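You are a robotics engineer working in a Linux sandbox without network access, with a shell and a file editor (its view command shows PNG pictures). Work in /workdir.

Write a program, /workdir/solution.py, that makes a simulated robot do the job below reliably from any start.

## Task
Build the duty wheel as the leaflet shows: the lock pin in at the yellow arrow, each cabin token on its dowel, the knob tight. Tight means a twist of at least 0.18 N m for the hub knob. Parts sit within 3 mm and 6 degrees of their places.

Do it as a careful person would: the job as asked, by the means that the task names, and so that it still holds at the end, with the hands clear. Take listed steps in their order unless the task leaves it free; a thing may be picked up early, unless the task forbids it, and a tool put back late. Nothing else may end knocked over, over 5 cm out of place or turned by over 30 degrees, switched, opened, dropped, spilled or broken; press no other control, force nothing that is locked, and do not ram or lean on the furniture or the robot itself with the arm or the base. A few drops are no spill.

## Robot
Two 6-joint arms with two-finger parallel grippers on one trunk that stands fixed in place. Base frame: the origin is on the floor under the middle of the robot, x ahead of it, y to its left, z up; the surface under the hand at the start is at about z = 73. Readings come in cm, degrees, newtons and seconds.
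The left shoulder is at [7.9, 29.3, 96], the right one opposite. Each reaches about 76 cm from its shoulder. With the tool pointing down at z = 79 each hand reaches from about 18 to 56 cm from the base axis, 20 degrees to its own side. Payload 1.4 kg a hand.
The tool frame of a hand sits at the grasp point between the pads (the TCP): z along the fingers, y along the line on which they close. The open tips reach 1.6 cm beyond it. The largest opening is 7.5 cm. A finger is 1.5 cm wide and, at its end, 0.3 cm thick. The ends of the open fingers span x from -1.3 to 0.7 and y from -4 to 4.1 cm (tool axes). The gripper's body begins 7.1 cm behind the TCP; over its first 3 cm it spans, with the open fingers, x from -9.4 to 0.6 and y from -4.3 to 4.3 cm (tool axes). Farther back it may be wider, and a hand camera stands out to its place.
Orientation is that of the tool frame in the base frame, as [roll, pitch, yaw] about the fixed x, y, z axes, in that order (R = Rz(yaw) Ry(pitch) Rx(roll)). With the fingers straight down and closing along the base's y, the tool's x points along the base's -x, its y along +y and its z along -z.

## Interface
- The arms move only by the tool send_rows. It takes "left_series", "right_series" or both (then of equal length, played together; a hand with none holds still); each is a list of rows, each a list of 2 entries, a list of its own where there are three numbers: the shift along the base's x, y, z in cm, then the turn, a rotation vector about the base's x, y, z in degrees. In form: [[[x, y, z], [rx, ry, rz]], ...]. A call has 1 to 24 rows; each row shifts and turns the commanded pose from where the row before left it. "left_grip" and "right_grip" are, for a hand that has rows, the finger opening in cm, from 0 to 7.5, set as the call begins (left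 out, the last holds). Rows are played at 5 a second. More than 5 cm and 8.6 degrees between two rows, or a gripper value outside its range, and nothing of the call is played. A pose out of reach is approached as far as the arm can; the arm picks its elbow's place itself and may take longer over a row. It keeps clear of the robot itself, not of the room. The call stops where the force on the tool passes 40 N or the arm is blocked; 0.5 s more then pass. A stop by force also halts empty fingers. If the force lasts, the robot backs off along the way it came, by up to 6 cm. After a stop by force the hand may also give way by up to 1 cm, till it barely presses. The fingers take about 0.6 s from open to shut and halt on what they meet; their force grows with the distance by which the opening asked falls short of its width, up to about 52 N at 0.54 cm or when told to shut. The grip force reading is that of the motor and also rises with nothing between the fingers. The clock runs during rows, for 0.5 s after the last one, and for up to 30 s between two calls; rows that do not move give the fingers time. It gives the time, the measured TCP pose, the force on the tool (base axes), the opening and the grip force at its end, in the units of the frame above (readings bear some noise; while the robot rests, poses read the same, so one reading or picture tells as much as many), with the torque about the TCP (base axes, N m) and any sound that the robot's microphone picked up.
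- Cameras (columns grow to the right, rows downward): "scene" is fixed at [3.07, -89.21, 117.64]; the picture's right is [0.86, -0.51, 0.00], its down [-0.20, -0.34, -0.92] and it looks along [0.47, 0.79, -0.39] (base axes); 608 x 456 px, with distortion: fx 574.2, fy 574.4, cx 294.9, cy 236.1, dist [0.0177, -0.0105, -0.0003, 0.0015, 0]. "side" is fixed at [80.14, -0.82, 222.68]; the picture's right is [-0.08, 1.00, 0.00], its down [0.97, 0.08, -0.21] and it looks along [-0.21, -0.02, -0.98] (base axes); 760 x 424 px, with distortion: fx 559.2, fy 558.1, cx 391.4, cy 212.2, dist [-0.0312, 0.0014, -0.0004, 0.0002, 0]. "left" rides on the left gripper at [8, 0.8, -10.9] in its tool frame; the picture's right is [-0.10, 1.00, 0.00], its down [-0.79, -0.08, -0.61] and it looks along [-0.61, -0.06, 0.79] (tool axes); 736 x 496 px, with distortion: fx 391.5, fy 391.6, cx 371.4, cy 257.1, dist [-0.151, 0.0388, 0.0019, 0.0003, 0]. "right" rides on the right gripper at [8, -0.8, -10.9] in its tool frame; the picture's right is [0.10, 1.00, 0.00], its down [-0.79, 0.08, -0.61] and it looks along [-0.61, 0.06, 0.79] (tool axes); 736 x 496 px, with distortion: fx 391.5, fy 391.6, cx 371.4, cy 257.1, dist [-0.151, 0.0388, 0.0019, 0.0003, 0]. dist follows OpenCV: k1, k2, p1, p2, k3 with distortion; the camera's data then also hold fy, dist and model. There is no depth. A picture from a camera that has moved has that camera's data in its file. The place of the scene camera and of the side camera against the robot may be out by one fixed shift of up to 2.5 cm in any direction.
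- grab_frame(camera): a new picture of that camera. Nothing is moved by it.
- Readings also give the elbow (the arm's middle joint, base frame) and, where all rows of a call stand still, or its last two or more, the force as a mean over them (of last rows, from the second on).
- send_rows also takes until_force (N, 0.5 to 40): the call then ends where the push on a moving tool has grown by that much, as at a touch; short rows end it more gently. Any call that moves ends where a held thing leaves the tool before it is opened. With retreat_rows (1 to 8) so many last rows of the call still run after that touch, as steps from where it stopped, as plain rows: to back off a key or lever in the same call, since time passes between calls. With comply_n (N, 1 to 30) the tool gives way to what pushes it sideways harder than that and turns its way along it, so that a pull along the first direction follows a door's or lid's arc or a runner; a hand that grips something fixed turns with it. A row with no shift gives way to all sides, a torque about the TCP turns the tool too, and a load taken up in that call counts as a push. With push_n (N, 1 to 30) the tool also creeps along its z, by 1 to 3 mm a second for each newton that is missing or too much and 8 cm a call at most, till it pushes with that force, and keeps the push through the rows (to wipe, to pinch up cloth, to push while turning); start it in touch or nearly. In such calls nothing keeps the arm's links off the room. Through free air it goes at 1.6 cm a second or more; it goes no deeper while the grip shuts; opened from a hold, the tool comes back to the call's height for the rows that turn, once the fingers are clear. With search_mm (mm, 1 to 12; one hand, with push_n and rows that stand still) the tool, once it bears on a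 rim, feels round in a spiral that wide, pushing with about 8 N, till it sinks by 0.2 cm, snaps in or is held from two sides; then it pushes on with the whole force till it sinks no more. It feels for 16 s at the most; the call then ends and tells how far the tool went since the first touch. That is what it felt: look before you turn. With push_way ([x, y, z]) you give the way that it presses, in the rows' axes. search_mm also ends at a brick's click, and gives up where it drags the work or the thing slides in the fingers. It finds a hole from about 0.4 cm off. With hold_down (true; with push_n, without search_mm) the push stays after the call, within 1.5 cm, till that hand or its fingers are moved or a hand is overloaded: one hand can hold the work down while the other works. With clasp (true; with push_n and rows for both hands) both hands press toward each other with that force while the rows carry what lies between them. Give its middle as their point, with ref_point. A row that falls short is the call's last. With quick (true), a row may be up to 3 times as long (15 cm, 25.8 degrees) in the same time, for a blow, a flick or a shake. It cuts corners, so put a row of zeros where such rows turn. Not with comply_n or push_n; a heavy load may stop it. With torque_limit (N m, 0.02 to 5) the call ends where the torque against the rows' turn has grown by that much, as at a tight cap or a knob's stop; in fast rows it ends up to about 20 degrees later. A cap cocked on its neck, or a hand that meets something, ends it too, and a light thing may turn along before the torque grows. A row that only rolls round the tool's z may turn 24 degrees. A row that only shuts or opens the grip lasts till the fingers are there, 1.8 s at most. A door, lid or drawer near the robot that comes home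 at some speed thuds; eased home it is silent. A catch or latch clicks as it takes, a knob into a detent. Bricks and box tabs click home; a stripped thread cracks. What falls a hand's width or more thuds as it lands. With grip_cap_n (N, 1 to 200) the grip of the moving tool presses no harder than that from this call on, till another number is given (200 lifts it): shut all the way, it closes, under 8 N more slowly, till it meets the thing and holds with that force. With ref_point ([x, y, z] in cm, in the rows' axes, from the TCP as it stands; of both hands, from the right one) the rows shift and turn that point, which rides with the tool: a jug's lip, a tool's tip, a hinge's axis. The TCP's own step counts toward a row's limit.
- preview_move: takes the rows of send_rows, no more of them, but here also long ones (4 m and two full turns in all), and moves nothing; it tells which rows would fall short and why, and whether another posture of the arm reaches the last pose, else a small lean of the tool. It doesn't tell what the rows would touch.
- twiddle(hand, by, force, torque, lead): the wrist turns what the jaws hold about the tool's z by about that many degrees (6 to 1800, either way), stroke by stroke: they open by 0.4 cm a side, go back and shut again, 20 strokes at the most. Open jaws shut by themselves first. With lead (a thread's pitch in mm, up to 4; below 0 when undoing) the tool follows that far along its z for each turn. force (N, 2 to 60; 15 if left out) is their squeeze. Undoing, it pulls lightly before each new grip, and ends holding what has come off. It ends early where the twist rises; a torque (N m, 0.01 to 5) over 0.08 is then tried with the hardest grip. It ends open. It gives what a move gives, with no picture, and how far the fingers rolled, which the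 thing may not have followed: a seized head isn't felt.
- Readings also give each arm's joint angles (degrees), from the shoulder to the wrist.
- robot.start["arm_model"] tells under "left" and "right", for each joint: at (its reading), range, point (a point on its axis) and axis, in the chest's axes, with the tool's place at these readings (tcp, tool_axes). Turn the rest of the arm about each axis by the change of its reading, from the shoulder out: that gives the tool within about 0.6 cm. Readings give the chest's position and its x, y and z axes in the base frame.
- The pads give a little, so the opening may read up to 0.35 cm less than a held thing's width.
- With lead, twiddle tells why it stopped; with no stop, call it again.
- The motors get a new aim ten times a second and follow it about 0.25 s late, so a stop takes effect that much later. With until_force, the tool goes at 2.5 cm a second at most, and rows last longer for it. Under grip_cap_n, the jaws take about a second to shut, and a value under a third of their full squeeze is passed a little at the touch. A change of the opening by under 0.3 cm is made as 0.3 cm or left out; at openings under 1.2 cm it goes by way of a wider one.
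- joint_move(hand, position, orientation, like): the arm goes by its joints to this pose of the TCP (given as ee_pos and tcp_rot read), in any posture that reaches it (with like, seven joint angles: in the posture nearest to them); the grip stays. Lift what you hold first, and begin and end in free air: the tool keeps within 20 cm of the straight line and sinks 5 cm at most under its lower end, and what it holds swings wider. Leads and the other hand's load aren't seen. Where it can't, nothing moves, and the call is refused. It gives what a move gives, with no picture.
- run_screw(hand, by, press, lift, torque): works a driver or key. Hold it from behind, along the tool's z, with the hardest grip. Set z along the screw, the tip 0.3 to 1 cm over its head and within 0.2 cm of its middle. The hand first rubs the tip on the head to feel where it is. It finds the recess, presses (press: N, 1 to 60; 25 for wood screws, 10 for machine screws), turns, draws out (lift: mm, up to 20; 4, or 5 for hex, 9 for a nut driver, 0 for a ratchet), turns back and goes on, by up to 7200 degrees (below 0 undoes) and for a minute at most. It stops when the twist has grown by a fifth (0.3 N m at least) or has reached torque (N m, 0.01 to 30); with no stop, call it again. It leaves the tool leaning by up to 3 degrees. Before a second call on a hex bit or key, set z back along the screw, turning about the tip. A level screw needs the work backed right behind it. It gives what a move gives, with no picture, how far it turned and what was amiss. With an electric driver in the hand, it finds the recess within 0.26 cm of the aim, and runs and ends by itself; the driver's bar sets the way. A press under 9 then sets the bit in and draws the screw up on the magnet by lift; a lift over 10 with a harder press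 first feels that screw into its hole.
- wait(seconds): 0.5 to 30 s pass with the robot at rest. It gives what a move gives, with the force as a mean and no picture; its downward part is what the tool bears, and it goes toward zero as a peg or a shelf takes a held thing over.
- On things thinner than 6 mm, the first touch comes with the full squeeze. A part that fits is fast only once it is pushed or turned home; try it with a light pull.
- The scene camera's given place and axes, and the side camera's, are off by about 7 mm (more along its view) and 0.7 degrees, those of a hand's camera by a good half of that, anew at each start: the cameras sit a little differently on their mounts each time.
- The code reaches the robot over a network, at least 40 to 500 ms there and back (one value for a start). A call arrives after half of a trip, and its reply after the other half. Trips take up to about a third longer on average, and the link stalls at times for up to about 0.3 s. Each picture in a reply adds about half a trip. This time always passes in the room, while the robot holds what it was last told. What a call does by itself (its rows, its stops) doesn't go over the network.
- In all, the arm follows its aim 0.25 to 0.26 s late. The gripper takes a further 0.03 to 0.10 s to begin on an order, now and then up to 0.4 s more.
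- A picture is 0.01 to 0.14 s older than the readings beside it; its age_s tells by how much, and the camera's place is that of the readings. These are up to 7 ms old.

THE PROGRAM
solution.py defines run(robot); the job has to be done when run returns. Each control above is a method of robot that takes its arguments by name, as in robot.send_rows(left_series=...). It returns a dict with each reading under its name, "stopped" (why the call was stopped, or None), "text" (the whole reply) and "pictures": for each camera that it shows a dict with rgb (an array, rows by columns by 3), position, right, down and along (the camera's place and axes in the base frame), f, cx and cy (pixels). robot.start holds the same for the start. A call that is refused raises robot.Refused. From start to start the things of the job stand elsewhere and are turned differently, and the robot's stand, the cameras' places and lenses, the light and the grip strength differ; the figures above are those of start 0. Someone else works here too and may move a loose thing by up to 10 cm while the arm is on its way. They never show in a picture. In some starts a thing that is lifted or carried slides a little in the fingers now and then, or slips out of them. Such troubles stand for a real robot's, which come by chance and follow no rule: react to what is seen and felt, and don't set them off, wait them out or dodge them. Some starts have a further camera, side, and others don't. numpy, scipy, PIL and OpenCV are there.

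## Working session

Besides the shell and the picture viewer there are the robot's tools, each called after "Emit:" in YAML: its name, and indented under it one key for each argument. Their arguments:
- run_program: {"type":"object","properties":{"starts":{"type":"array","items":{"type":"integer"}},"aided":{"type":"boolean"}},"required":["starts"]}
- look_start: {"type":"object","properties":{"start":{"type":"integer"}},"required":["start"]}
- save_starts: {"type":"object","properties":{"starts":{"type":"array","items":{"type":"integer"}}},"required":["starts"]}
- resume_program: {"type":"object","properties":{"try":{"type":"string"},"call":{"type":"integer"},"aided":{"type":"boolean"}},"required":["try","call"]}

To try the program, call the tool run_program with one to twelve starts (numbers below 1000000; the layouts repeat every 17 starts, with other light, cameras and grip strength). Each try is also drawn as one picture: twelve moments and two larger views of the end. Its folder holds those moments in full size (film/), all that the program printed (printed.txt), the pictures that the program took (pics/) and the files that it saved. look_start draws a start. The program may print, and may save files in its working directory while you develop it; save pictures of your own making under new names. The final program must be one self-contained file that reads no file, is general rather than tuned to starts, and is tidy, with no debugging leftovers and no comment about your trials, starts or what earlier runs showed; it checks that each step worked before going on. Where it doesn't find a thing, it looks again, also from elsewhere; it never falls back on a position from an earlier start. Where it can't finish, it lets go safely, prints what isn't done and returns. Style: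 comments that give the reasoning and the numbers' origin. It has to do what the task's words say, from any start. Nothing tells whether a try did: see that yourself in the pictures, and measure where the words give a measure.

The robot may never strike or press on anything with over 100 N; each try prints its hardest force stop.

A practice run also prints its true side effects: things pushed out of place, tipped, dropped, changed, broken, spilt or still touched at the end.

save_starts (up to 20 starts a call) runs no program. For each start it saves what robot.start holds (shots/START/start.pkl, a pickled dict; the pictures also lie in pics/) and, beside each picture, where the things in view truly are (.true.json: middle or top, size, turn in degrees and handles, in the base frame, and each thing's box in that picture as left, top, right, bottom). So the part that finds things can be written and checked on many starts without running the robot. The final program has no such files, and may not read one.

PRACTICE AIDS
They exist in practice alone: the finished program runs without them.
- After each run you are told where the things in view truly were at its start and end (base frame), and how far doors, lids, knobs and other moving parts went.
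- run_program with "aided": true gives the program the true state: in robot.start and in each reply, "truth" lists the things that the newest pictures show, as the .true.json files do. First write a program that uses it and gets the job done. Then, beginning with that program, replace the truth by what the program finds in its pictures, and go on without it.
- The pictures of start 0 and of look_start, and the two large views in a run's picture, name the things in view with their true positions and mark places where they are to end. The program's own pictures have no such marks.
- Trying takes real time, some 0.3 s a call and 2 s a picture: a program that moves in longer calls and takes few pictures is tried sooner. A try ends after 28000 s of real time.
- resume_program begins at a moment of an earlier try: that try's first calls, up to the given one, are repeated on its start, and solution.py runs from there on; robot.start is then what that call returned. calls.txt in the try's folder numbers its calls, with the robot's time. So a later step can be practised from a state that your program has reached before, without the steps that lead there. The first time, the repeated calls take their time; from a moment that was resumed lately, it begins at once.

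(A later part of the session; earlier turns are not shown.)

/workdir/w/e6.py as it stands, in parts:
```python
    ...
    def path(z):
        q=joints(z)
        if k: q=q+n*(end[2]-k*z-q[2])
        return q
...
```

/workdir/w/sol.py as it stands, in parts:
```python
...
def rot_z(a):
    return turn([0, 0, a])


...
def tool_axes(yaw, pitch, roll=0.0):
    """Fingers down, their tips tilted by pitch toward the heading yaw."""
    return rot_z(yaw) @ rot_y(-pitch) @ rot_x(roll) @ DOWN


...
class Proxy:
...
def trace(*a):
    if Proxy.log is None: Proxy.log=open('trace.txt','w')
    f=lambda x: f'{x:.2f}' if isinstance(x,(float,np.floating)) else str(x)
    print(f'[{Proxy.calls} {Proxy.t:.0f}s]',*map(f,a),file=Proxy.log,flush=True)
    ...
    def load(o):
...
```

```bash
cd /workdir; cut -c1-200 runs/026_start17/trace.txt | head -40; echo; grep -E "=====|TROUBLE|MISSED|ROCK|GIVE|CRASH|done|TWIST|FINISHED" runs/026_start23/trace.txt | cut -c1-200; echo; tail -50 runs/026_start25/trace.txt | cut -c1-200
```

```text
[50 81s] calibration 8 [0.07 0.1  0.1  0.1  0.09 0.03] [58.62 -8.34 74.4 ] -89.13
[50 81s] {'spacer': array([76.65, 37.99, 72.44]), 'disc': array([ 48.3 , -41.1 ,  73.02]), 'pin': array([ 65.21, -41.24,  72.48]), 'blue': array([41.64, 23.76, 72.42]), 'yellow': array([51.89, 14.31, 
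[50 81s] CHECKPOINT spacer1
[50 81s] ===== spacer DRAG
[52 91s] TROUBLE the spacer is out of reach
[54 94s] CHECKPOINT spacer2
[54 94s] ===== spacer DRAG
[56 97s] TROUBLE the spacer is out of reach
[58 101s] CHECKPOINT spacer3
[58 101s] ===== spacer DRAG
[60 104s] TROUBLE the spacer is out of reach
[62 107s] CHECKPOINT spacer4
[62 107s] ===== spacer DRAG
[64 110s] TROUBLE the spacer is out of reach
[66 114s] CHECKPOINT spacer5
[66 114s] ===== spacer DRAG
[68 116s] TROUBLE the spacer is out of reach
[70 120s] CHECKPOINT spacer6
[70 120s] ===== spacer DRAG
[72 122s] TROUBLE the spacer is out of reach
[74 126s] CHECKPOINT spacer7
[74 126s] ===== spacer DRAG
[76 129s] TROUBLE the spacer is out of reach
[78 133s] CHECKPOINT spacer8
[78 133s] ===== spacer DRAG
[80 136s] TROUBLE the spacer is out of reach
[82 139s] CHECKPOINT spacer9
[82 139s] ===== spacer DRAG
[84 142s] TROUBLE the spacer is out of reach
[84 142s] GIVE UP nine attempts to put on the spacer have failed

[50 82s] ===== spacer 1.42 left 15 -21.24 -42.47 None
[74 126s] done spacer [0.06 0.04 0.05] 0.68 0.71 ray [ 0.37 -0.42 -0.83]
[74 126s] ===== disc 0.17 right 0 -18.64 27.02 None
[102 176s] ===== pin 1.17 right 35 12.05 40.07 None
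[124 218s] MISSED
[136 236s] done pin [ 0.11  0.08 -0.06] 0.91 1.00 ray [ 0.49  0.43 -0.76]
[136 236s] ===== blue 1.20 left 15 -75.24 -34.75 None
[141 249s] TROUBLE the blue is not where it was
[145 256s] ===== blue 1.20 left 15 -75.69 -34.75 None
[149 264s] TROUBLE the blue is not where it was
[153 270s] ===== blue 1.25 right 15 79.43 5.26 None
[174 312s] done blue [ 0.   -0.   -0.03] 1.00 1.00 ray [ 0.55  0.07 -0.83]
[174 312s] ===== yellow 1.31 left 30 -17.31 -38.04 None
[195 351s] done yellow [ 0.07 -0.05 -0.08] 1.00 1.00 ray [ 0.51 -0.48 -0.71]
[195 351s] ===== red 1.75 right 40 69.32 23.73 None
[221 404s] done red [ 0.02  0.02 -0.03] 1.00 1.00 ray [ 0.7   0.32 -0.64]
[221 404s] ===== green 0.95 right 20 61.85 28.21 None
[241 441s] done green [-0.03 -0.03  0.01] 1.00 1.00 ray [ 0.52  0.29 -0.8 ]
[241 441s] ===== purple 0.53 left 8 2.87 -47.29 None
[262 481s] done purple [0.02 0.02 0.02] 0.98 0.98 ray [ 0.29 -0.41 -0.86]
[262 481s] ===== orange 1.20 left 15 -11.24 0.36 None
[280 514s] done orange [-0.02  0.01  0.  ] 1.00 1.00 ray [ 0.55 -0.06 -0.83]
[280 514s] ===== collar 1.40 left 40 -18.40 -42.21 None
[304 556s] done collar [ 0.01 -0.01  0.09] 0.83 0.83 ray [ 0.55 -0.57 -0.61]
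[304 556s] ===== knob 0.69 left 20 5.92 -47.41 None
[320 588s] MISSED
[326 600s] MISSED
[332 613s] MISSED
[336 621s] MISSED
[340 629s] MISSED
[344 638s] MISSED
[348 646s] MISSED
[352 654s] MISSED
[358 667s] MISSED
[362 675s] MISSED
[366 683s] MISSED
[370 692s] MISSED
[374 700s] MISSED
[378 708s] MISSED
[382 717s] MISSED
[386 725s] MISSED
[390 734s] MISSED
[390 734s] TROUBLE the knob did not go in
[399 751s] ===== knob 0.55 left 15 5.36 -47.17 None
[413 777s] MISSED
[419 790s] MISSED
[425 802s] MISSED
[431 814s] MISSED
[435 822s] MISSED
[439 831s] MISSED
[445 843s] MISSED
[449 851s] MISSED
[455 864s] MISSED
[459 872s] MISSED
[463 880s] MISSED
[467 889s] MISSED
[471 897s] MISSED
[475 906s] MISSED
[479 914s] MISSED
[483 922s] MISSED
[487 931s] MISSED
[487 931s] TROUBLE the knob did not go in
[496 948s] ===== knob 0.87 left 25 5.48 -47.33 None
[516 984s] done knob [ 0.1  -0.12 -0.03] 0.70 0.72 ray [ 0.39 -0.52 -0.76]
[530 1018s] TROUBLE the fingers missed the knob
[589 1158s] TROUBLE the fingers missed the knob
[613 1217s]    TWIST [0.31, 0.09, 0.06] lag [0.42 0.31 0.22] 28.20
[625 1246s]    TWIST [0.25, 0.11, 0.04] lag [0.1  0.32 0.23] 27.80
[637 1275s]    TWIST [0.03, 0.13, 0.37] lag [-0.29 -0.07  2.04] 28.00
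[638 1277s]    TWIST [-0.07, 0.05, 0.39] lag [-0.1  -0.29  2.33] 26.40
[642 1282s] done knob [ 0.09  0.02 -0.06] 0.85 0.85 ray [ 0.35  0.19 -0.92]
[643 1286s] FINISHED

[147 267s]   at [-0.28 -0.33  3.19] lean 2.02 wheel [49.14 -2.73 74.34] 0.52 0.86 220 F [-0.2, -0.1, 0.7] J3 90
[149 270s]   held [ 0.18 -0.02 -0.33] up [0.6  9.29] 0.96 49
[149 270s]   at [-0.07 -0.03  3.33] lean 1.14 wheel [49.09 -2.75 74.34] 0.48 0.90 227 F [-0.3, 0.2, 1.4] J3 92
[151 274s]   held [ 0.16 -0.03 -0.3 ] up [0.65 9.12] 0.92 47
[151 274s]   at [-0.09 -0.09  1.56] lean 0.13 wheel [49.07 -2.74 74.33] 0.50 0.78 248 F [1.0, 0.0, 1.2] J3 94
[153 277s]   held [ 0.05 -0.03 -0.26] up [0.65 6.9 ] 1.00 25
[153 277s]   at [0.09 0.04 0.39] lean 2.37 wheel [49.07 -2.8  74.24] 0.35 0.70 222 F [-2.8, -0.5, 4.9] J3 94
[155 279s]   held [ 0.14 -0.03 -0.28] up [0.69 9.33] 0.92 22
[155 279s]   at [0.09 0.04 0.31] lean 1.10 wheel [48.96 -2.71 74.32] 0.74 0.64 206 F [-2.5, -0.5, 4.2] J3 94
[155 279s] ROCK
[157 283s]   held [ 0.17 -0.03 -0.36] up [ 0.84 11.96] 0.96 25
[157 283s]   at [0.05 0.   0.26] lean 1.33 wheel [49.09 -2.71 74.6 ] 1.39 0.67 222 F [2.2, 0.5, 0.2] J3 94
[161 288s] done pin [-0.05  0.13 -0.03] 0.94 1.00 ray [ 0.68  0.43 -0.59]
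[161 288s] CHECKPOINT blue1
[161 288s] ===== blue 2.20 right 44 115.38 25.82 None
[163 293s] far [21.15 29.21 74.02] 0.97
[164 296s] TROUBLE the right arm was stopped: out of reach
[169 308s] CHECKPOINT blue2
[169 308s] ===== blue 2.25 right 47 115.65 25.82 None
[172 315s] far [21.36 29.21 73.98] 1.00
[173 318s] TROUBLE the right arm was stopped: out of reach
[178 330s] CHECKPOINT blue3
[178 330s] ===== blue 2.34 right 50 115.46 25.82 None
[181 337s] far [21.34 29.22 73.96] 1.00
[182 340s] TROUBLE the right arm was stopped: out of reach
[187 352s] CHECKPOINT blue4
[187 352s] ===== blue 2.49 right 54 115.48 25.82 None
[190 359s] far [21.28 29.24 73.99] 1.00
[191 362s] TROUBLE the right arm was stopped: out of reach
[196 374s] CHECKPOINT blue5
[196 374s] ===== blue 2.75 right 40 115.53 25.82 None
[199 381s] far [21.28 29.33 73.97] 1.00
[200 384s] TROUBLE the right arm was stopped: out of reach
[205 395s] CHECKPOINT blue6
[205 395s] ===== blue 3.49 right 54 115.56 25.82 None
[208 403s] far [21.38 29.21 73.98] 1.00
[209 406s] TROUBLE the right arm was stopped: out of reach
[214 417s] CHECKPOINT blue7
[214 417s] ===== blue 3.64 right 40 115.44 25.82 None
[217 425s] far [21.22 29.35 73.95] 1.00
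[218 428s] TROUBLE the right arm was stopped: out of reach
[223 439s] CHECKPOINT blue8
[223 439s] ===== blue 4.25 right 47 115.61 25.82 None
[226 446s] far [21.42 29.24 73.94] 1.00
[227 450s] TROUBLE the right arm was stopped: out of reach
[232 461s] CHECKPOINT blue9
[232 461s] ===== blue 4.49 right 54 115.41 25.82 None
[235 469s] far [21.29 29.26 73.98] 1.00
[236 472s] TROUBLE the right arm was stopped: out of reach
[236 472s] GIVE UP nine attempts to put on the blue have failed
```

```bash
cd /workdir && sed -n '/===== knob 0.69/,$p' runs/026_start23/trace.txt | cut -c1-180 | head -50; echo ...; sed -n '/===== knob 0.87/,$p' runs/026_start23/trace.txt | cut -c1-180
```

```text
[304 556s] ===== knob 0.69 left 20 5.92 -47.41 None
[306 560s] far [57.29 34.81 72.64] 0.91
[308 564s] near [57.26 34.93 72.73] 0.81 miss [-0.22  0.06 -0.14] J3 72
[310 568s] near [57.26 34.94 72.73] 0.74 miss [-0.11  0.08 -0.13] J3 72
[311 570s] grip 3.24 40.50
[314 576s]   held [ 0.19 -0.03 -0.02] up [0.17 0.71] 0.86 63
[314 576s]   at [ 0.15 -0.21  4.14] lean 0.82 wheel [44.82 -5.67 74.3 ] 0.67 0.93 566 F [-1.8, 2.0, -0.4] J3 57
[316 580s]   held [ 0.14 -0.01  0.04] up [-0.25 -0.08] 0.89 72
[316 580s]   at [-0.21 -0.34  1.66] lean 0.87 wheel [45.03 -5.44 74.26] 0.74 0.92 608 F [0.2, 0.0, 0.5] J3 64
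[318 584s]   held [ 0.14 -0.01  0.04] up [-0.41 -0.32] 0.90 74
[318 584s]   at [0.17 0.02 1.62] lean 0.66 wheel [45.01 -5.44 74.26] 0.74 0.93 609 F [0.1, 0.5, 0.7] J3 63
[320 588s]   held [ 0.24  0.06 -0.14] up [  0.2  -16.65] 0.60 61
[320 588s]   at [-0.03  0.08  0.9 ] lean 16.50 wheel [45.   -5.4  74.21] 0.70 0.92 645 F [0.2, 0.5, 5.3] J3 63
[320 588s] MISSED
[322 592s]   held [ 0.11 -0.01  0.06] up [-0.5  -1.02] 0.82 62
[322 592s]   at [ 0.54 -0.66  1.49] lean 0.90 wheel [44.49 -4.97 74.26] 0.71 0.93 600 F [0.4, -0.5, 1.6] J3 62
[324 596s]   held [ 0.1  -0.    0.07] up [-0.72 -1.38] 0.91 70
[324 596s]   at [-0.03  0.02  1.58] lean 0.48 wheel [44.49 -4.98 74.23] 0.77 0.95 622 F [-1.7, -1.7, 1.3] J3 64
[326 600s]   held [ 0.22  0.08 -0.14] up [ -1.03 -17.32] 0.64 64
[326 600s]   at [-0.02  0.1   0.92] lean 15.89 wheel [44.48 -4.98 74.22] 0.71 0.94 653 F [0.3, -3.1, 6.0] J3 63
[326 600s] MISSED
[328 604s]   held [0.07 0.01 0.07] up [-1.08 -2.33] 0.83 65
[328 604s]   at [ 0.45 -0.54  1.6 ] lean 1.10 wheel [44.22 -4.74 74.27] 0.79 0.93 603 F [-0.3, -0.7, 0.2] J3 62
[330 608s]   held [0.08 0.01 0.08] up [-0.96 -1.91] 0.92 73
[330 608s]   at [ 0.19 -0.03  1.75] lean 0.44 wheel [44.23 -4.69 74.22] 0.72 0.94 606 F [1.4, 0.3, 1.0] J3 62
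[332 613s]   held [0.08 0.01 0.09] up [-0.9  -1.32] 0.68 57
[332 613s]   at [0.08 0.15 0.96] lean 0.94 wheel [44.24 -4.71 74.19] 0.68 0.94 656 F [-1.0, 0.2, 6.5] J3 64
[332 613s] MISSED
[334 617s]   held [0.07 0.01 0.1 ] up [-1.19 -1.69] 0.83 63
[334 617s]   at [-0.05 -0.08  1.46] lean 0.35 wheel [44.13 -4.56 74.25] 0.63 0.95 633 F [0.5, -0.1, 0.9] J3 64
[336 621s]   held [0.11 0.04 0.03] up [  1.14 -12.05] 0.60 55
[336 621s]   at [-0.24  0.14  0.99] lean 10.61 wheel [44.13 -4.58 74.19] 0.58 0.95 676 F [-1.0, -0.2, 7.5] J3 66
[336 621s] MISSED
[338 625s]   held [0.08 0.01 0.07] up [-1.   -1.66] 0.88 71
[338 625s]   at [0.11 0.11 1.68] lean 0.10 wheel [44.17 -4.56 74.25] 0.72 0.94 612 F [-0.7, 0.1, 0.3] J3 65
[340 629s]   held [ 0.04  0.01 -0.02] up [ -1.29 -20.22] 0.70 71
[340 629s]   at [-0.06  0.18  1.06] lean 18.08 wheel [44.16 -4.57 74.19] 0.67 0.95 670 F [0.2, -0.5, 8.3] J3 65
[340 629s] MISSED
[342 633s]   held [0.06 0.01 0.1 ] up [-1.3  -1.93] 0.81 61
[342 633s]   at [-0.06 -0.15  1.41] lean 0.47 wheel [44.12 -4.55 74.24] 0.62 0.95 633 F [0.2, -0.6, 1.8] J3 65
[344 638s]   held [0.07 0.01 0.1 ] up [-1.12 -1.52] 0.63 48
[344 638s]   at [-0.18 -0.12  0.94] lean 0.62 wheel [44.14 -4.57 74.21] 0.59 0.95 660 F [-0.5, 0.8, 6.5] J3 65
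[344 638s] MISSED
[346 642s]   held [0.07 0.01 0.09] up [-1.14 -1.55] 0.92 71
[346 642s]   at [-0.14  0.2   1.76] lean 0.89 wheel [44.13 -4.57 74.25] 0.67 0.95 626 F [-0.4, -0.4, 0.5] J3 64
[348 646s]   held [-0.03  0.    0.11] up [  0.97 -16.88] 0.72 69
[348 646s]   at [-0.1   0.1   0.96] lean 15.30 wheel [44.14 -4.57 74.22] 0.61 0.95 672 F [-0.9, -0.6, 7.7] J3 66
[348 646s] MISSED
[350 650s]   held [0.07 0.01 0.07] up [-1.04 -2.04] 0.89 71
[350 650s]   at [ 0.04 -0.13  1.73] lean 0.87 wheel [44.16 -4.58 74.25] 0.73 0.94 608 F [0.7, -0.6, 0.9] J3 65
...
[496 948s] ===== knob 0.87 left 25 5.48 -47.33 None
[498 951s] far [57.35 34.91 72.9 ] 0.86
[500 955s] near [57.23 35.03 72.74] 0.82 miss [-0.18 -0.04 -0.19] J3 81
[502 958s] near [57.22 35.01 72.74] 0.81 miss [ 0.05  0.03 -0.02] J3 82
[503 960s] grip 3.28 40.40
[506 966s]   held [-0.02 -0.   -0.03] up [-0.16 -0.01] 0.95 76
[506 966s]   at [0.19 0.02 3.55] lean 1.46 wheel [41.49 -2.82 74.42] 0.76 0.96 610 F [2.0, -2.5, -1.1] J3 86
[508 970s]   held [-0.01 -0.01 -0.03] up [0.   0.24] 0.97 84
[508 970s]   at [-0.25 -0.2   1.67] lean 0.80 wheel [41.66 -2.51 74.23] 0.57 0.97 623 F [0.5, -0.1, 0.3] J3 90
[510 974s]   held [-0.02 -0.01 -0.03] up [-0.13  0.06] 0.94 81
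[510 974s]   at [-0.03 -0.    1.73] lean 0.46 wheel [41.67 -2.52 74.23] 0.58 0.97 626 F [0.3, 0.3, 1.8] J3 91
[512 978s]   held [-0.04 -0.02 -0.01] up [0.15 0.62] 0.64 51
[512 978s]   at [ 0.08 -0.08  0.77] lean 0.37 wheel [41.53 -2.43 74.2 ] 0.54 0.96 633 F [-1.7, 1.3, 5.7] J3 92
[516 984s] done knob [ 0.1  -0.12 -0.03] 0.70 0.72 ray [ 0.39 -0.52 -0.76]
[516 984s] CHECKPOINT knob1
[516 984s] screw right 0 -62.38 137.62
[519 994s] knob [0.05 0.   4.8 ] 0.83 0.83 board [41.21 -2.16 74.4 ] -5.50
[521 998s] knob [ 0.04 -0.    4.8 ] 0.70 0.73 board [41.07 -2.06 74.4 ] -5.35
[521 998s]    miss [-0.24  0.03 -0.18]
[524 1007s]    stroke [0. 0. 0.] [ 0.32 -0.43  0.27] F [4.5, 0.3, 2.3] T [-0.05, 0.03, 0.02] 7.10
[526 1008s] knob [ 0.12 -0.06  4.69] 0.81 0.84 board [41.29 -2.58 74.4 ] -5.48
[529 1016s] knob [ 0.04 -0.    4.73] 0.76 0.80 board [41.18 -2.14 74.4 ] -5.55
[529 1016s]    miss [0.08 0.14 0.61]
[530 1018s] TROUBLE the fingers missed the knob
[532 1021s] CHECKPOINT knob2
[532 1021s] screw left 0 -142.41 57.59
[535 1031s] knob [ 0.07 -0.02  4.71] 0.89 0.90 board [41.11 -2.27 74.4 ] -5.77
[537 1035s] knob [ 0.06 -0.02  4.69] 0.86 0.87 board [41.38 -2.12 74.4 ] -5.39
[537 1035s]    miss [ 0.24  0.21 -0.03]
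[540 1044s]    stroke [0. 0. 0.] [ 0.   -0.37  0.15] F [1.4, -2.6, 1.4] T [-0.04, 0.04, 0.08] 9.40
[542 1045s] knob [ 0.   -0.13  4.52] 0.78 0.81 board [41.13 -2.64 74.4 ] -5.61
[545 1053s] knob [ 0.07 -0.01  4.62] 0.82 0.83 board [41.42 -2.21 74.4 ] -5.45
[545 1053s]    miss [ 0.1  -0.05  0.6 ]
[548 1062s]    stroke [-0.3  -0.47  0.  ] [-0.24 -0.52 -0.6 ] F [2.3, -2.9, 0.8] T [-0.06, -0.07, 0.06] 5.10
[550 1063s] knob [-0.02 -0.12  4.45] 0.78 0.83 board [41.13 -2.6  74.4 ] -5.59
[553 1070s] knob [ 0.07 -0.01  4.59] 0.85 0.86 board [41.44 -2.21 74.4 ] -5.44
[553 1070s]    miss [-0.04  0.02  0.02]
[556 1079s]    stroke [-0.33 -0.37 -0.  ] [-0.27 -0.54 -0.07] F [2.4, -2.4, 1.1] T [-0.05, 0.0, 0.03] 6.10
[560 1087s] knob [ 0.07 -0.01  4.53] 0.81 0.82 board [41.46 -2.21 74.4 ] -5.41
[560 1087s]    miss [-0.02  0.05  0.01]
[563 1096s]    stroke [-0.33 -0.37 -0.  ] [-0.27 -0.51 -0.1 ] F [3.0, -2.0, 0.5] T [-0.06, -0.01, 0.1] 6.70
[567 1104s] knob [0.08 0.   4.43] 0.83 0.84 board [41.47 -2.22 74.4 ] -5.44
[567 1104s]    miss [-0.09 -0.01  0.03]
[570 1114s]    stroke [-0.33 -0.37 -0.  ] [-0.33 -0.55 -0.08] F [1.4, -2.4, 2.1] T [-0.09, -0.07, 0.03] 7.30
[574 1122s] knob [ 0.07 -0.01  4.4 ] 0.87 0.88 board [41.45 -2.22 74.4 ] -5.45
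[574 1122s]    miss [ 0.   -0.08  0.12]
[577 1131s]    stroke [-0.33 -0.37 -0.  ] [-0.32 -0.57 -0.16] F [1.1, -2.8, 0.3] T [-0.09, -0.02, 0.06] 6.60
[581 1139s] knob [ 0.07 -0.    4.33] 0.82 0.84 board [41.44 -2.18 74.4 ] -5.39
[581 1139s]    miss [ 0.04  0.03 -0.04]
[584 1148s]    stroke [-0.33 -0.37 -0.  ] [-0.23 -0.52 -0.02] F [1.6, -3.4, 0.5] T [-0.06, -0.01, 0.05] 6.80
[588 1156s] knob [0.08 0.   4.26] 0.86 0.87 board [41.44 -2.2  74.4 ] -5.41
[588 1156s]    miss [ 0.01  0.01 -0.08]
[589 1158s] TROUBLE the fingers missed the knob
[591 1162s] CHECKPOINT knob3
[591 1162s] screw right 0 -61.89 138.11
[594 1171s] knob [0.06 0.   4.34] 0.75 0.75 board [41.12 -2.21 74.4 ] -5.61
[596 1176s] knob [0.03 0.01 4.3 ] 0.67 0.70 board [41.08 -2.08 74.4 ] -5.36
[596 1176s]    miss [-0.21 -0.05 -0.19]
[599 1184s]    stroke [0. 0. 0.] [ 0.29 -0.42  0.26] F [1.7, -0.8, 2.8] T [0.02, -0.05, 0.06] 5.80
[601 1185s] knob [ 0.14 -0.11  4.15] 0.77 0.80 board [41.28 -2.64 74.4 ] -5.50
[604 1193s] knob [0.03 0.01 4.22] 0.72 0.75 board [41.18 -2.1  74.4 ] -5.47
[604 1193s]    miss [0.07 0.16 0.73]
[606 1198s] knob [0.03 0.01 4.24] 0.67 0.69 board [41.07 -2.08 74.4 ] -5.39
[606 1198s]    miss [-0.22 -0.08 -0.37]
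[609 1207s]    stroke [ 0.18 -0.5   0.  ] [ 0.42 -0.55  0.41] F [2.8, 1.5, 2.0] T [0.0, -0.08, 0.05] 9.20
[613 1217s]    TWIST [0.31, 0.09, 0.06] lag [0.42 0.31 0.22] 28.20
[616 1222s] knob [0.05 0.01 4.19] 0.62 0.63 board [41.24 -2.15 74.4 ] -5.44
[616 1222s]    miss [0.46 0.05 0.97]
[618 1226s] knob [0.03 0.02 4.17] 0.65 0.66 board [41.06 -2.03 74.4 ] -5.36
[618 1226s]    miss [-0.26  0.04 -0.48]
[621 1235s]    stroke [ 0.18 -0.5   0.  ] [ 0.39 -0.51  0.45] F [3.4, 1.5, 2.8] T [0.0, -0.04, 0.04] 6.70
[625 1246s]    TWIST [0.25, 0.11, 0.04] lag [0.1  0.32 0.23] 27.80
[628 1251s] knob [0.05 0.01 4.11] 0.61 0.62 board [41.2 -2.1 74.4] -5.44
[628 1251s]    miss [ 0.5  -0.02  1.2 ]
[630 1256s] knob [0.04 0.02 4.12] 0.62 0.63 board [41.08 -2.05 74.4 ] -5.37
[630 1256s]    miss [-0.22 -0.08 -0.41]
[633 1264s]    stroke [ 0.18 -0.5   0.  ] [ 0.37 -0.5   0.39] F [2.7, 0.0, 2.0] T [-0.04, -0.03, 0.18] 6.60
[637 1275s]    TWIST [0.03, 0.13, 0.37] lag [-0.29 -0.07  2.04] 28.00
[638 1277s]    TWIST [-0.07, 0.05, 0.39] lag [-0.1  -0.29  2.33] 26.40
[642 1282s] done knob [ 0.09  0.02 -0.06] 0.85 0.85 ray [ 0.35  0.19 -0.92]
[643 1286s] FINISHED
```

View /workdir/runs/026_start23/film.png

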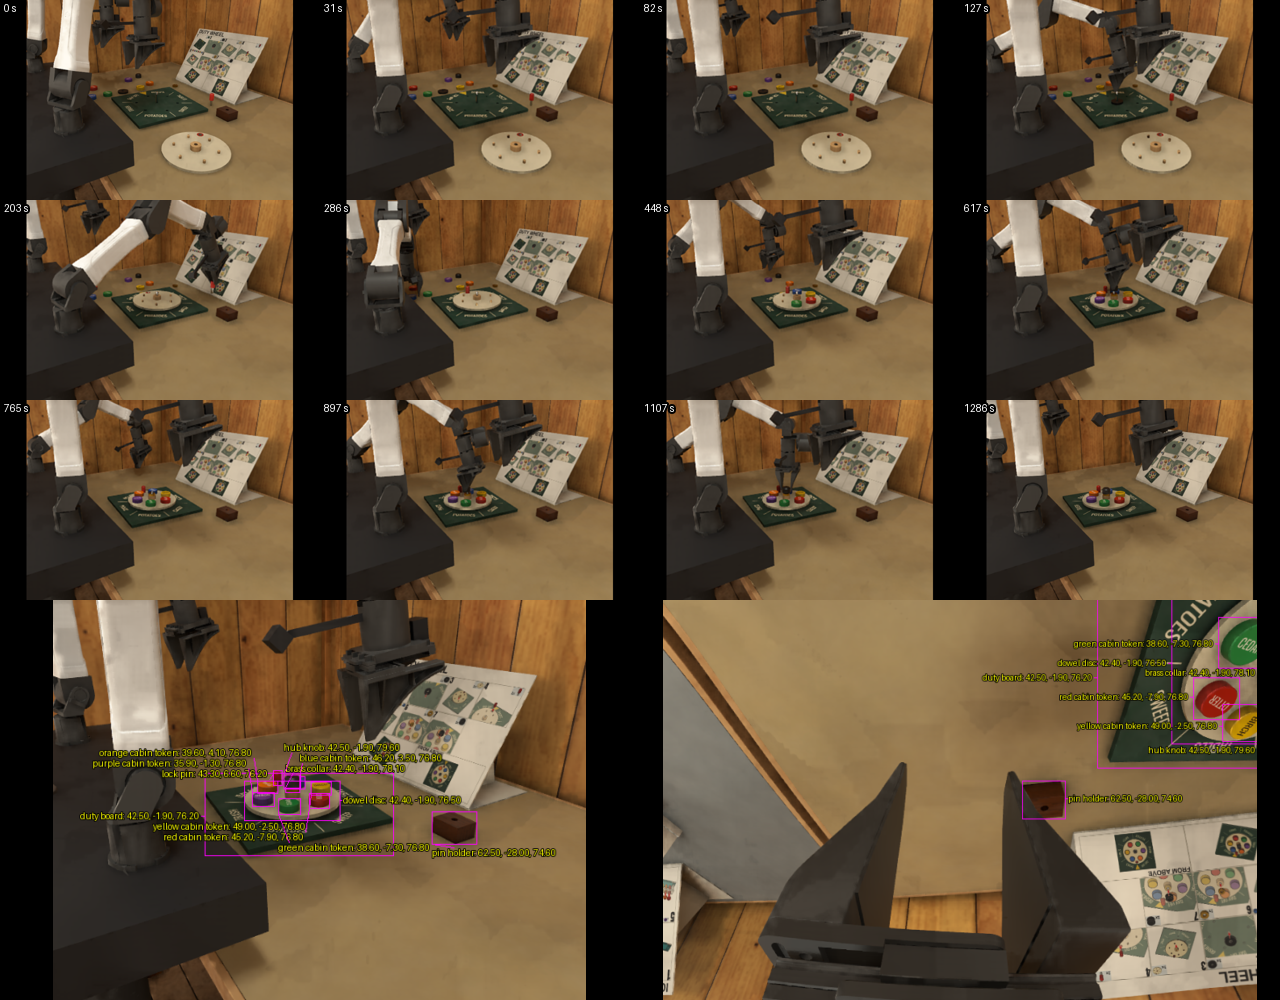

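```bash
cd /workdir && cat w/raw.py; python - <<'E'
import sys; sys.path.insert(0,'w')
import pickle,cv2,numpy as np
ims=[]
for n in (318,320,322,332,340,512):
    d=pickle.load(open(f'runs/026_start23/dbg/{n:04d}.pkl','rb')); im=d['pic']['rgb'][150:330,290:470,::-1]
    im=np.uint8(255*(im/255.)**0.6); a=cv2.resize(im,None,fx=2.3,fy=2.3,interpolation=cv2.INTER_CUBIC); cv2.putText(a,str(n),(5,20),0,.6,(255,255,255))
    ims.append(a)
cv2.imwrite('w/a.png',np.vstack([np.hstack(ims[:3]),np.hstack(ims[3:])]))
E
```

```text
import sys,pickle; sys.path.insert(0,'/workdir/w')
from sol import *
def raw(path):
    d=pickle.load(open(path,'rb')); h,w=d['pic']['rgb'].shape[:2]
    v=View(d['pic'],d['place'],d['axes'],d['gain'],np.float32(np.unpackbits(d['hidden'])[:h*w].reshape(h,w))); v.tool=Pose(*d['tool']); v.picture=d['pic']; v.gain=d['gain']
    return v
def crop(v,centre,half,scale,sets=(),gamma=.7):
    c=np.int32(v.project(centre)); x0,y0=max(c[0]-half,0),max(c[1]-half,0)
    im=np.uint8(255*((v.picture['rgb']*v.gain).clip(0,255)/255)**gamma)[y0:y0+2*half,x0:x0+2*half,::-1]
    im=cv2.copyMakeBorder(im,0,2*half-im.shape[0],0,2*half-im.shape[1],cv2.BORDER_CONSTANT)
    im=cv2.resize(im,None,fx=scale,fy=scale,interpolation=cv2.INTER_CUBIC)
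    for pts,col in zip(sets,[(0,255,0),(0,0,255),(255,0,255),(255,255,0)]*5):
        for p in (v.project(pts)-[x0,y0]+.5)*scale-.5: cv2.circle(im,(int(round(p[0])),int(round(p[1]))),1,col,-1)
    return im
```

View /workdir/w/a.png

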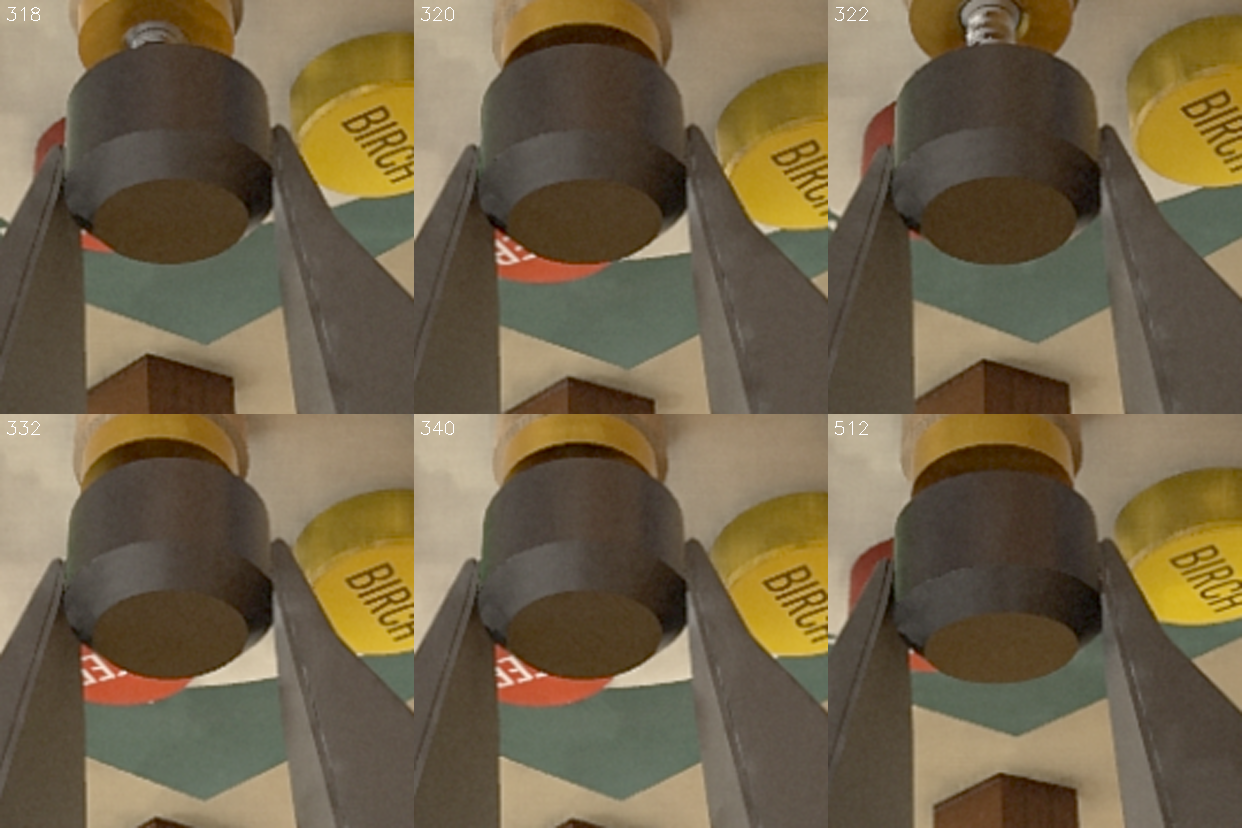

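```bash
cd /workdir && cat > w/t24.py <<'E'
import sys,re; sys.path.insert(0,'/workdir/w')
from sol import *
L=open('runs/026_start23/trace.txt').read().split('\n')
i=[k for k,l in enumerate(L) if '===== knob' in l]
vec=lambda s: np.array([float(x) for x in s.split()])
for a,b in zip(i,i[1:]+[len(L)]):
    t=L[a].split(); pitch,yaw=float(t[6]),float(t[8]); R=tool_axes(yaw,pitch); print(L[a])
    rows=[]
    for k in range(a,b):
        if '  held' in L[k] and '  at' in L[k+1]:
            h=vec(re.findall(r'\[([^\]]*)\]',L[k])[1]); g=re.findall(r'\[([^\]]*)\]',L[k+1]); at=vec(g[1]); w=vec(g[2])
            rows.append((int(L[k][1:].split()[0]),h,at,w,g[3]))
    for p,r,nx in zip(rows,rows[1:],rows[2:]+rows[-1:]):
        if r[2][2]<1.25:
            f=r[2]-R@(r[1]-p[1]); print(r[0],'held',p[1],'foot',f@rot_z(yaw),'F',r[4],'board moved after',(nx[3]-r[3])[:2]@rot_z(yaw)[:2,:2],'wheel z',r[3][2])
E
python w/t24.py
```

```text
[304 556s] ===== knob 0.69 left 20 5.92 -47.41 None
320 held [ 0.14 -0.01  0.04] foot [ 0.08 -0.04  0.77] F 0.2, 0.5, 5.3 board moved after [-0.66 -0.08] wheel z 74.21
326 held [ 0.1  -0.    0.07] foot [ 0.1  -0.03  0.76] F 0.3, -3.1, 6.0 board moved after [-0.35 -0.03] wheel z 74.22
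332 held [0.08 0.01 0.08] foot [-0.06  0.16  0.97] F -1.0, 0.2, 6.5 board moved after [-0.18  0.02] wheel z 74.19
336 held [0.07 0.01 0.1 ] foot [-0.2  -0.11  0.94] F -1.0, -0.2, 7.5 board moved after [0.01 0.04] wheel z 74.19
340 held [0.08 0.01 0.07] foot [-0.18  0.08  0.96] F 0.2, -0.5, 8.3 board moved after [-0.04 -0.02] wheel z 74.19
344 held [0.06 0.01 0.1 ] foot [-0.02 -0.21  0.94] F -0.5, 0.8, 6.5 board moved after [-0.01 -0.01] wheel z 74.21
348 held [0.07 0.01 0.09] foot [-0.24  0.    0.94] F -0.9, -0.6, 7.7 board moved after [0.02 0.01] wheel z 74.22
352 held [0.07 0.01 0.07] foot [ 0.11 -0.01  0.77] F 1.1, 0.0, 6.4 board moved after [-0.42 -0.03] wheel z 74.21
358 held [ 0.07 -0.    0.07] foot [0.01 0.22 0.97] F -1.3, 1.3, 6.1 board moved after [-0.01 -0.01] wheel z 74.19
362 held [ 0.07 -0.    0.07] foot [-0.19  0.37  0.97] F 0.0, -0.2, 6.3 board moved after [-0.    0.01] wheel z 74.19
366 held [0.07 0.   0.08] foot [-0.3   0.26  0.96] F -0.7, -0.3, 7.5 board moved after [-0.01  0.02] wheel z 74.19
370 held [0.07 0.   0.09] foot [-0.53  0.09  0.95] F -0.9, -0.8, 6.3 board moved after [-0.03 -0.  ] wheel z 74.18
374 held [0.06 0.   0.1 ] foot [-0.41 -0.05  0.94] F -1.1, 0.2, 7.1 board moved after [0.01 0.01] wheel z 74.2
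378 held [0.06 0.   0.09] foot [-0.34 -0.34  0.96] F 0.1, -0.6, 7.5 board moved after [-0.01 -0.01] wheel z 74.2
382 held [ 0.05 -0.    0.1 ] foot [ 0.21 -0.43  0.95] F -0.1, -0.5, 5.2 board moved after [0.01 0.01] wheel z 74.21
386 held [ 0.07 -0.    0.06] foot [ 0.2  -0.27  0.97] F -1.1, -0.1, 7.5 board moved after [0.06 0.01] wheel z 74.2
390 held [ 0.07 -0.    0.06] foot [ 0.09 -0.02  0.78] F 0.3, 0.2, 5.6 board moved after [0. 0.] wheel z 74.22
[399 751s] ===== knob 0.55 left 15 5.36 -47.17 None
413 held [-0.04 -0.01 -0.05] foot [ 0.08 -0.04  0.75] F -2.1, -1.1, 5.1 board moved after [-0.51 -0.09] wheel z 74.22
419 held [-0.06 -0.   -0.04] foot [ 0.1  -0.01  0.74] F 0.9, -0.4, 7.3 board moved after [-0.37 -0.01] wheel z 74.2
425 held [-0.07 -0.   -0.04] foot [0.1  0.01 0.75] F -0.7, -1.6, 5.8 board moved after [-0.38 -0.14] wheel z 74.19
431 held [-0.06 -0.01 -0.04] foot [-0.25 -0.15  0.96] F -1.2, 0.4, 7.3 board moved after [-0.02  0.02] wheel z 74.18
435 held [-0.06 -0.01 -0.05] foot [-0.18  0.16  0.96] F 0.2, 0.2, 7.6 board moved after [0. 0.] wheel z 74.16
439 held [-0.07 -0.01 -0.03] foot [-0.12 -0.29  0.96] F -0.2, -0.2, 7.2 board moved after [0.07 0.02] wheel z 74.18
445 held [-0.07 -0.01 -0.03] foot [-0.29  0.15  0.96] F -0.6, 0.1, 7.0 board moved after [-0.04 -0.01] wheel z 74.19
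449 held [-0.07 -0.01 -0.04] foot [0.09 0.   0.76] F 0.7, -0.1, 5.4 board moved after [-0.49 -0.05] wheel z 74.2
455 held [-0.06 -0.02 -0.05] foot [0.02 0.24 0.98] F 0.3, -0.5, 7.7 board moved after [-0.02  0.01] wheel z 74.18
459 held [-0.06 -0.02 -0.05] foot [-0.07  0.24  0.98] F -0.2, -0.5, 7.7 board moved after [-0.05 -0.01] wheel z 74.17
463 held [-0.07 -0.02 -0.02] foot [-0.28  0.26  0.95] F -0.7, 0.0, 7.9 board moved after [-0.05  0.01] wheel z 74.2
467 held [-0.06 -0.02 -0.04] foot [-0.41  0.07  0.97] F -1.5, 0.3, 6.9 board moved after [-0.    0.01] wheel z 74.16
471 held [-0.06 -0.02 -0.04] foot [-0.42 -0.15  0.97] F -1.1, -0.5, 6.6 board moved after [-0.    0.03] wheel z 74.17
475 held [-0.06 -0.02 -0.03] foot [-0.26 -0.27  0.96] F -1.4, -1.1, 7.5 board moved after [-0.01 -0.  ] wheel z 74.19
479 held [-0.06 -0.02 -0.04] foot [-0.06 -0.45  0.96] F -0.7, -1.5, 8.5 board moved after [ 0.   -0.01] wheel z 74.16
483 held [-0.06 -0.02 -0.04] foot [ 0.14 -0.28  0.96] F 0.4, -0.5, 8.1 board moved after [-0.01 -0.03] wheel z 74.17
487 held [-0.06 -0.02 -0.04] foot [ 0.11 -0.01  0.76] F -0.2, 0.0, 6.1 board moved after [0. 0.] wheel z 74.18
[496 948s] ===== knob 0.87 left 25 5.48 -47.33 None
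512 held [-0.02 -0.01 -0.03] foot [0.09 0.01 0.78] F -1.7, 1.3, 5.7 board moved after [0. 0.] wheel z 74.2
```

```bash
cd /workdir && sed -n '/===== pin/,/done pin/p' runs/026_start25/trace.txt | cut -c1-170; sed -n '/===== collar/,/done collar/p' runs/026_start23/trace.txt | cut -c1-170; cat > w/zoom.py <<'E'
import sys,pickle,cv2,numpy as np
cols=int(sys.argv[1]); sc=float(sys.argv[2]); x0,y0,x1,y1=map(int,sys.argv[3].split(',')); ims=[]; d0=None
for a in sys.argv[4:]:
    if not a.isdigit(): d0=a; continue
    d=pickle.load(open(f'{d0}/dbg/{int(a):04d}.pkl','rb')); im=d['pic']['rgb'][y0:y1,x0:x1,::-1]
    im=np.uint8(255*(im/255.)**0.65); im=cv2.resize(im,None,fx=sc,fy=sc,interpolation=cv2.INTER_CUBIC); cv2.putText(im,a,(5,20),0,.6,(255,255,255)); ims.append(im)
ims+=[ims[0]*0]*(-len(ims)%cols)
cv2.imwrite('/workdir/w/a.png',np.vstack([np.hstack(ims[i:i+cols]) for i in range(0,len(ims),cols)]))
E
python w/zoom.py 4 1.7 280,130,470,330 runs/021_start4 280 282 284 288 runs/026_start25 141 143 145 147
```

```text
[125 224s] ===== pin 1.42 right 40 2.54 27.49 None
[127 228s] far [ 70.12 -26.65  73.07] 1.00
[129 232s] near [ 70.02 -26.18  72.69] 1.00 miss [ 0.18  0.62 -0.9 ] J3 46
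[131 236s] near [ 70.14 -26.15  72.62] 0.88 miss [ 0.28 -0.02  0.1 ] J3 48
[133 240s] near [ 70.14 -26.18  72.62] 0.86 miss [-0.23 -0.13 -0.37] J3 46
[135 244s] near [ 70.17 -26.19  72.62] 0.89 miss [ 0.23 -0.08  0.25] J3 48
[137 248s] near [ 70.08 -26.17  72.67] 0.92 miss [-0.28 -0.02 -0.22] J3 47
[139 252s] near [ 70.23 -26.2   72.58] 0.88 miss [ 0.24 -0.1   0.16] J3 47
[140 254s] grip 1.66 42.40
[143 259s]   held [-0.19 -0.01  0.14] up [0.61 4.69] 0.96 49
[143 259s]   at [0.27 0.23 4.57] lean 6.15 wheel [49.31 -2.78 74.64] 0.62 0.90 159 F [3.7, 1.9, -0.3] J3 72
[145 263s]   held [-0.07 -0.02 -0.01] up [0.76 6.47] 0.96 49
[145 263s]   at [-0.14 -0.22  3.27] lean 2.33 wheel [49.13 -2.76 74.32] 0.47 0.91 225 F [0.3, 0.5, 0.1] J3 87
[147 267s]   held [ 0.07 -0.03 -0.18] up [0.76 8.08] 0.96 49
[147 267s]   at [-0.28 -0.33  3.19] lean 2.02 wheel [49.14 -2.73 74.34] 0.52 0.86 220 F [-0.2, -0.1, 0.7] J3 90
[149 270s]   held [ 0.18 -0.02 -0.33] up [0.6  9.29] 0.96 49
[149 270s]   at [-0.07 -0.03  3.33] lean 1.14 wheel [49.09 -2.75 74.34] 0.48 0.90 227 F [-0.3, 0.2, 1.4] J3 92
[151 274s]   held [ 0.16 -0.03 -0.3 ] up [0.65 9.12] 0.92 47
[151 274s]   at [-0.09 -0.09  1.56] lean 0.13 wheel [49.07 -2.74 74.33] 0.50 0.78 248 F [1.0, 0.0, 1.2] J3 94
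[153 277s]   held [ 0.05 -0.03 -0.26] up [0.65 6.9 ] 1.00 25
[153 277s]   at [0.09 0.04 0.39] lean 2.37 wheel [49.07 -2.8  74.24] 0.35 0.70 222 F [-2.8, -0.5, 4.9] J3 94
[155 279s]   held [ 0.14 -0.03 -0.28] up [0.69 9.33] 0.92 22
[155 279s]   at [0.09 0.04 0.31] lean 1.10 wheel [48.96 -2.71 74.32] 0.74 0.64 206 F [-2.5, -0.5, 4.2] J3 94
[155 279s] ROCK
[157 283s]   held [ 0.17 -0.03 -0.36] up [ 0.84 11.96] 0.96 25
[157 283s]   at [0.05 0.   0.26] lean 1.33 wheel [49.09 -2.71 74.6 ] 1.39 0.67 222 F [2.2, 0.5, 0.2] J3 94
[161 288s] done pin [-0.05  0.13 -0.03] 0.94 1.00 ray [ 0.68  0.43 -0.59]
[280 514s] ===== collar 1.40 left 40 -18.40 -42.21 None
[282 518s] far [65.81 10.52 73.07] 0.93
[284 522s] near [65.84 10.59 72.95] 1.00 miss [-0.12  0.14 -0.46] J3 57
[286 525s] near [65.89 10.6  72.91] 0.98 miss [0.31 0.07 0.15] J3 57
[288 529s] near [65.9  10.59 72.92] 0.98 miss [0.05 0.03 0.03] J3 57
[289 531s] grip 2.61 40.40
[292 536s]   held [ 0.01  0.   -0.09] up [ 0.04 -0.38] 1.00 56
[292 536s]   at [-0.14  0.48  4.25] lean 1.02 wheel [44.92 -5.65 74.52] 0.76 0.95 628 F [4.0, -2.8, -1.3] J3 96
[294 540s]   held [-0.04 -0.    0.  ] up [-0.04 -0.97] 0.95 54
[294 540s]   at [-0.26 -0.19  2.14] lean 0.53 wheel [45.04 -5.41 74.33] 0.72 0.92 618 F [0.6, 0.4, 1.6] J3 97
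[296 544s]   held [ 0.01 -0.   -0.08] up [-0.01 -0.43] 0.91 52
[296 544s]   at [-0.09  0.16  2.46] lean 0.48 wheel [45.04 -5.42 74.32] 0.75 0.93 626 F [1.1, -0.1, 1.2] J3 98
[298 548s]   held [ 0.01 -0.01 -0.07] up [ 0.06 -0.47] 0.86 49
[298 548s]   at [-0.05 -0.02  0.7 ] lean 0.12 wheel [45.01 -5.43 74.33] 0.57 0.90 631 F [-0.4, -0.4, 0.2] J3 99
[300 550s]   held [ 0.03 -0.07 -0.17] up [ 1.22 -1.  ] 0.86 48
[300 550s]   at [-0.17  0.02  0.13] lean 1.71 wheel [44.93 -5.55 74.32] 0.71 0.86 573 F [-1.6, 1.4, 4.6] J3 99
[304 556s] done collar [ 0.01 -0.01  0.09] 0.83 0.83 ray [ 0.55 -0.57 -0.61]Traceback (most recent call last):
  File "/workdir/w/zoom.py", line 5, in <module>
    d=pickle.load(open(f'{d0}/dbg/{int(a):04d}.pkl','rb')); im=d['pic']['rgb'][y0:y1,x0:x1,::-1]
                  ~~~~^^^^^^^^^^^^^^^^^^^^^^^^^^^^^^^^^^^
FileNotFoundError: [Errno 2] No such file or directory: 'runs/026_start25/dbg/0141.pkl'
```

```bash
cd /workdir && python w/zoom.py 4 1.6 280,90,470,330 runs/021_start4 280 282 284 288 runs/026_start25 139 143 145 149 151 153 155 157
```

```text
(no output)
```

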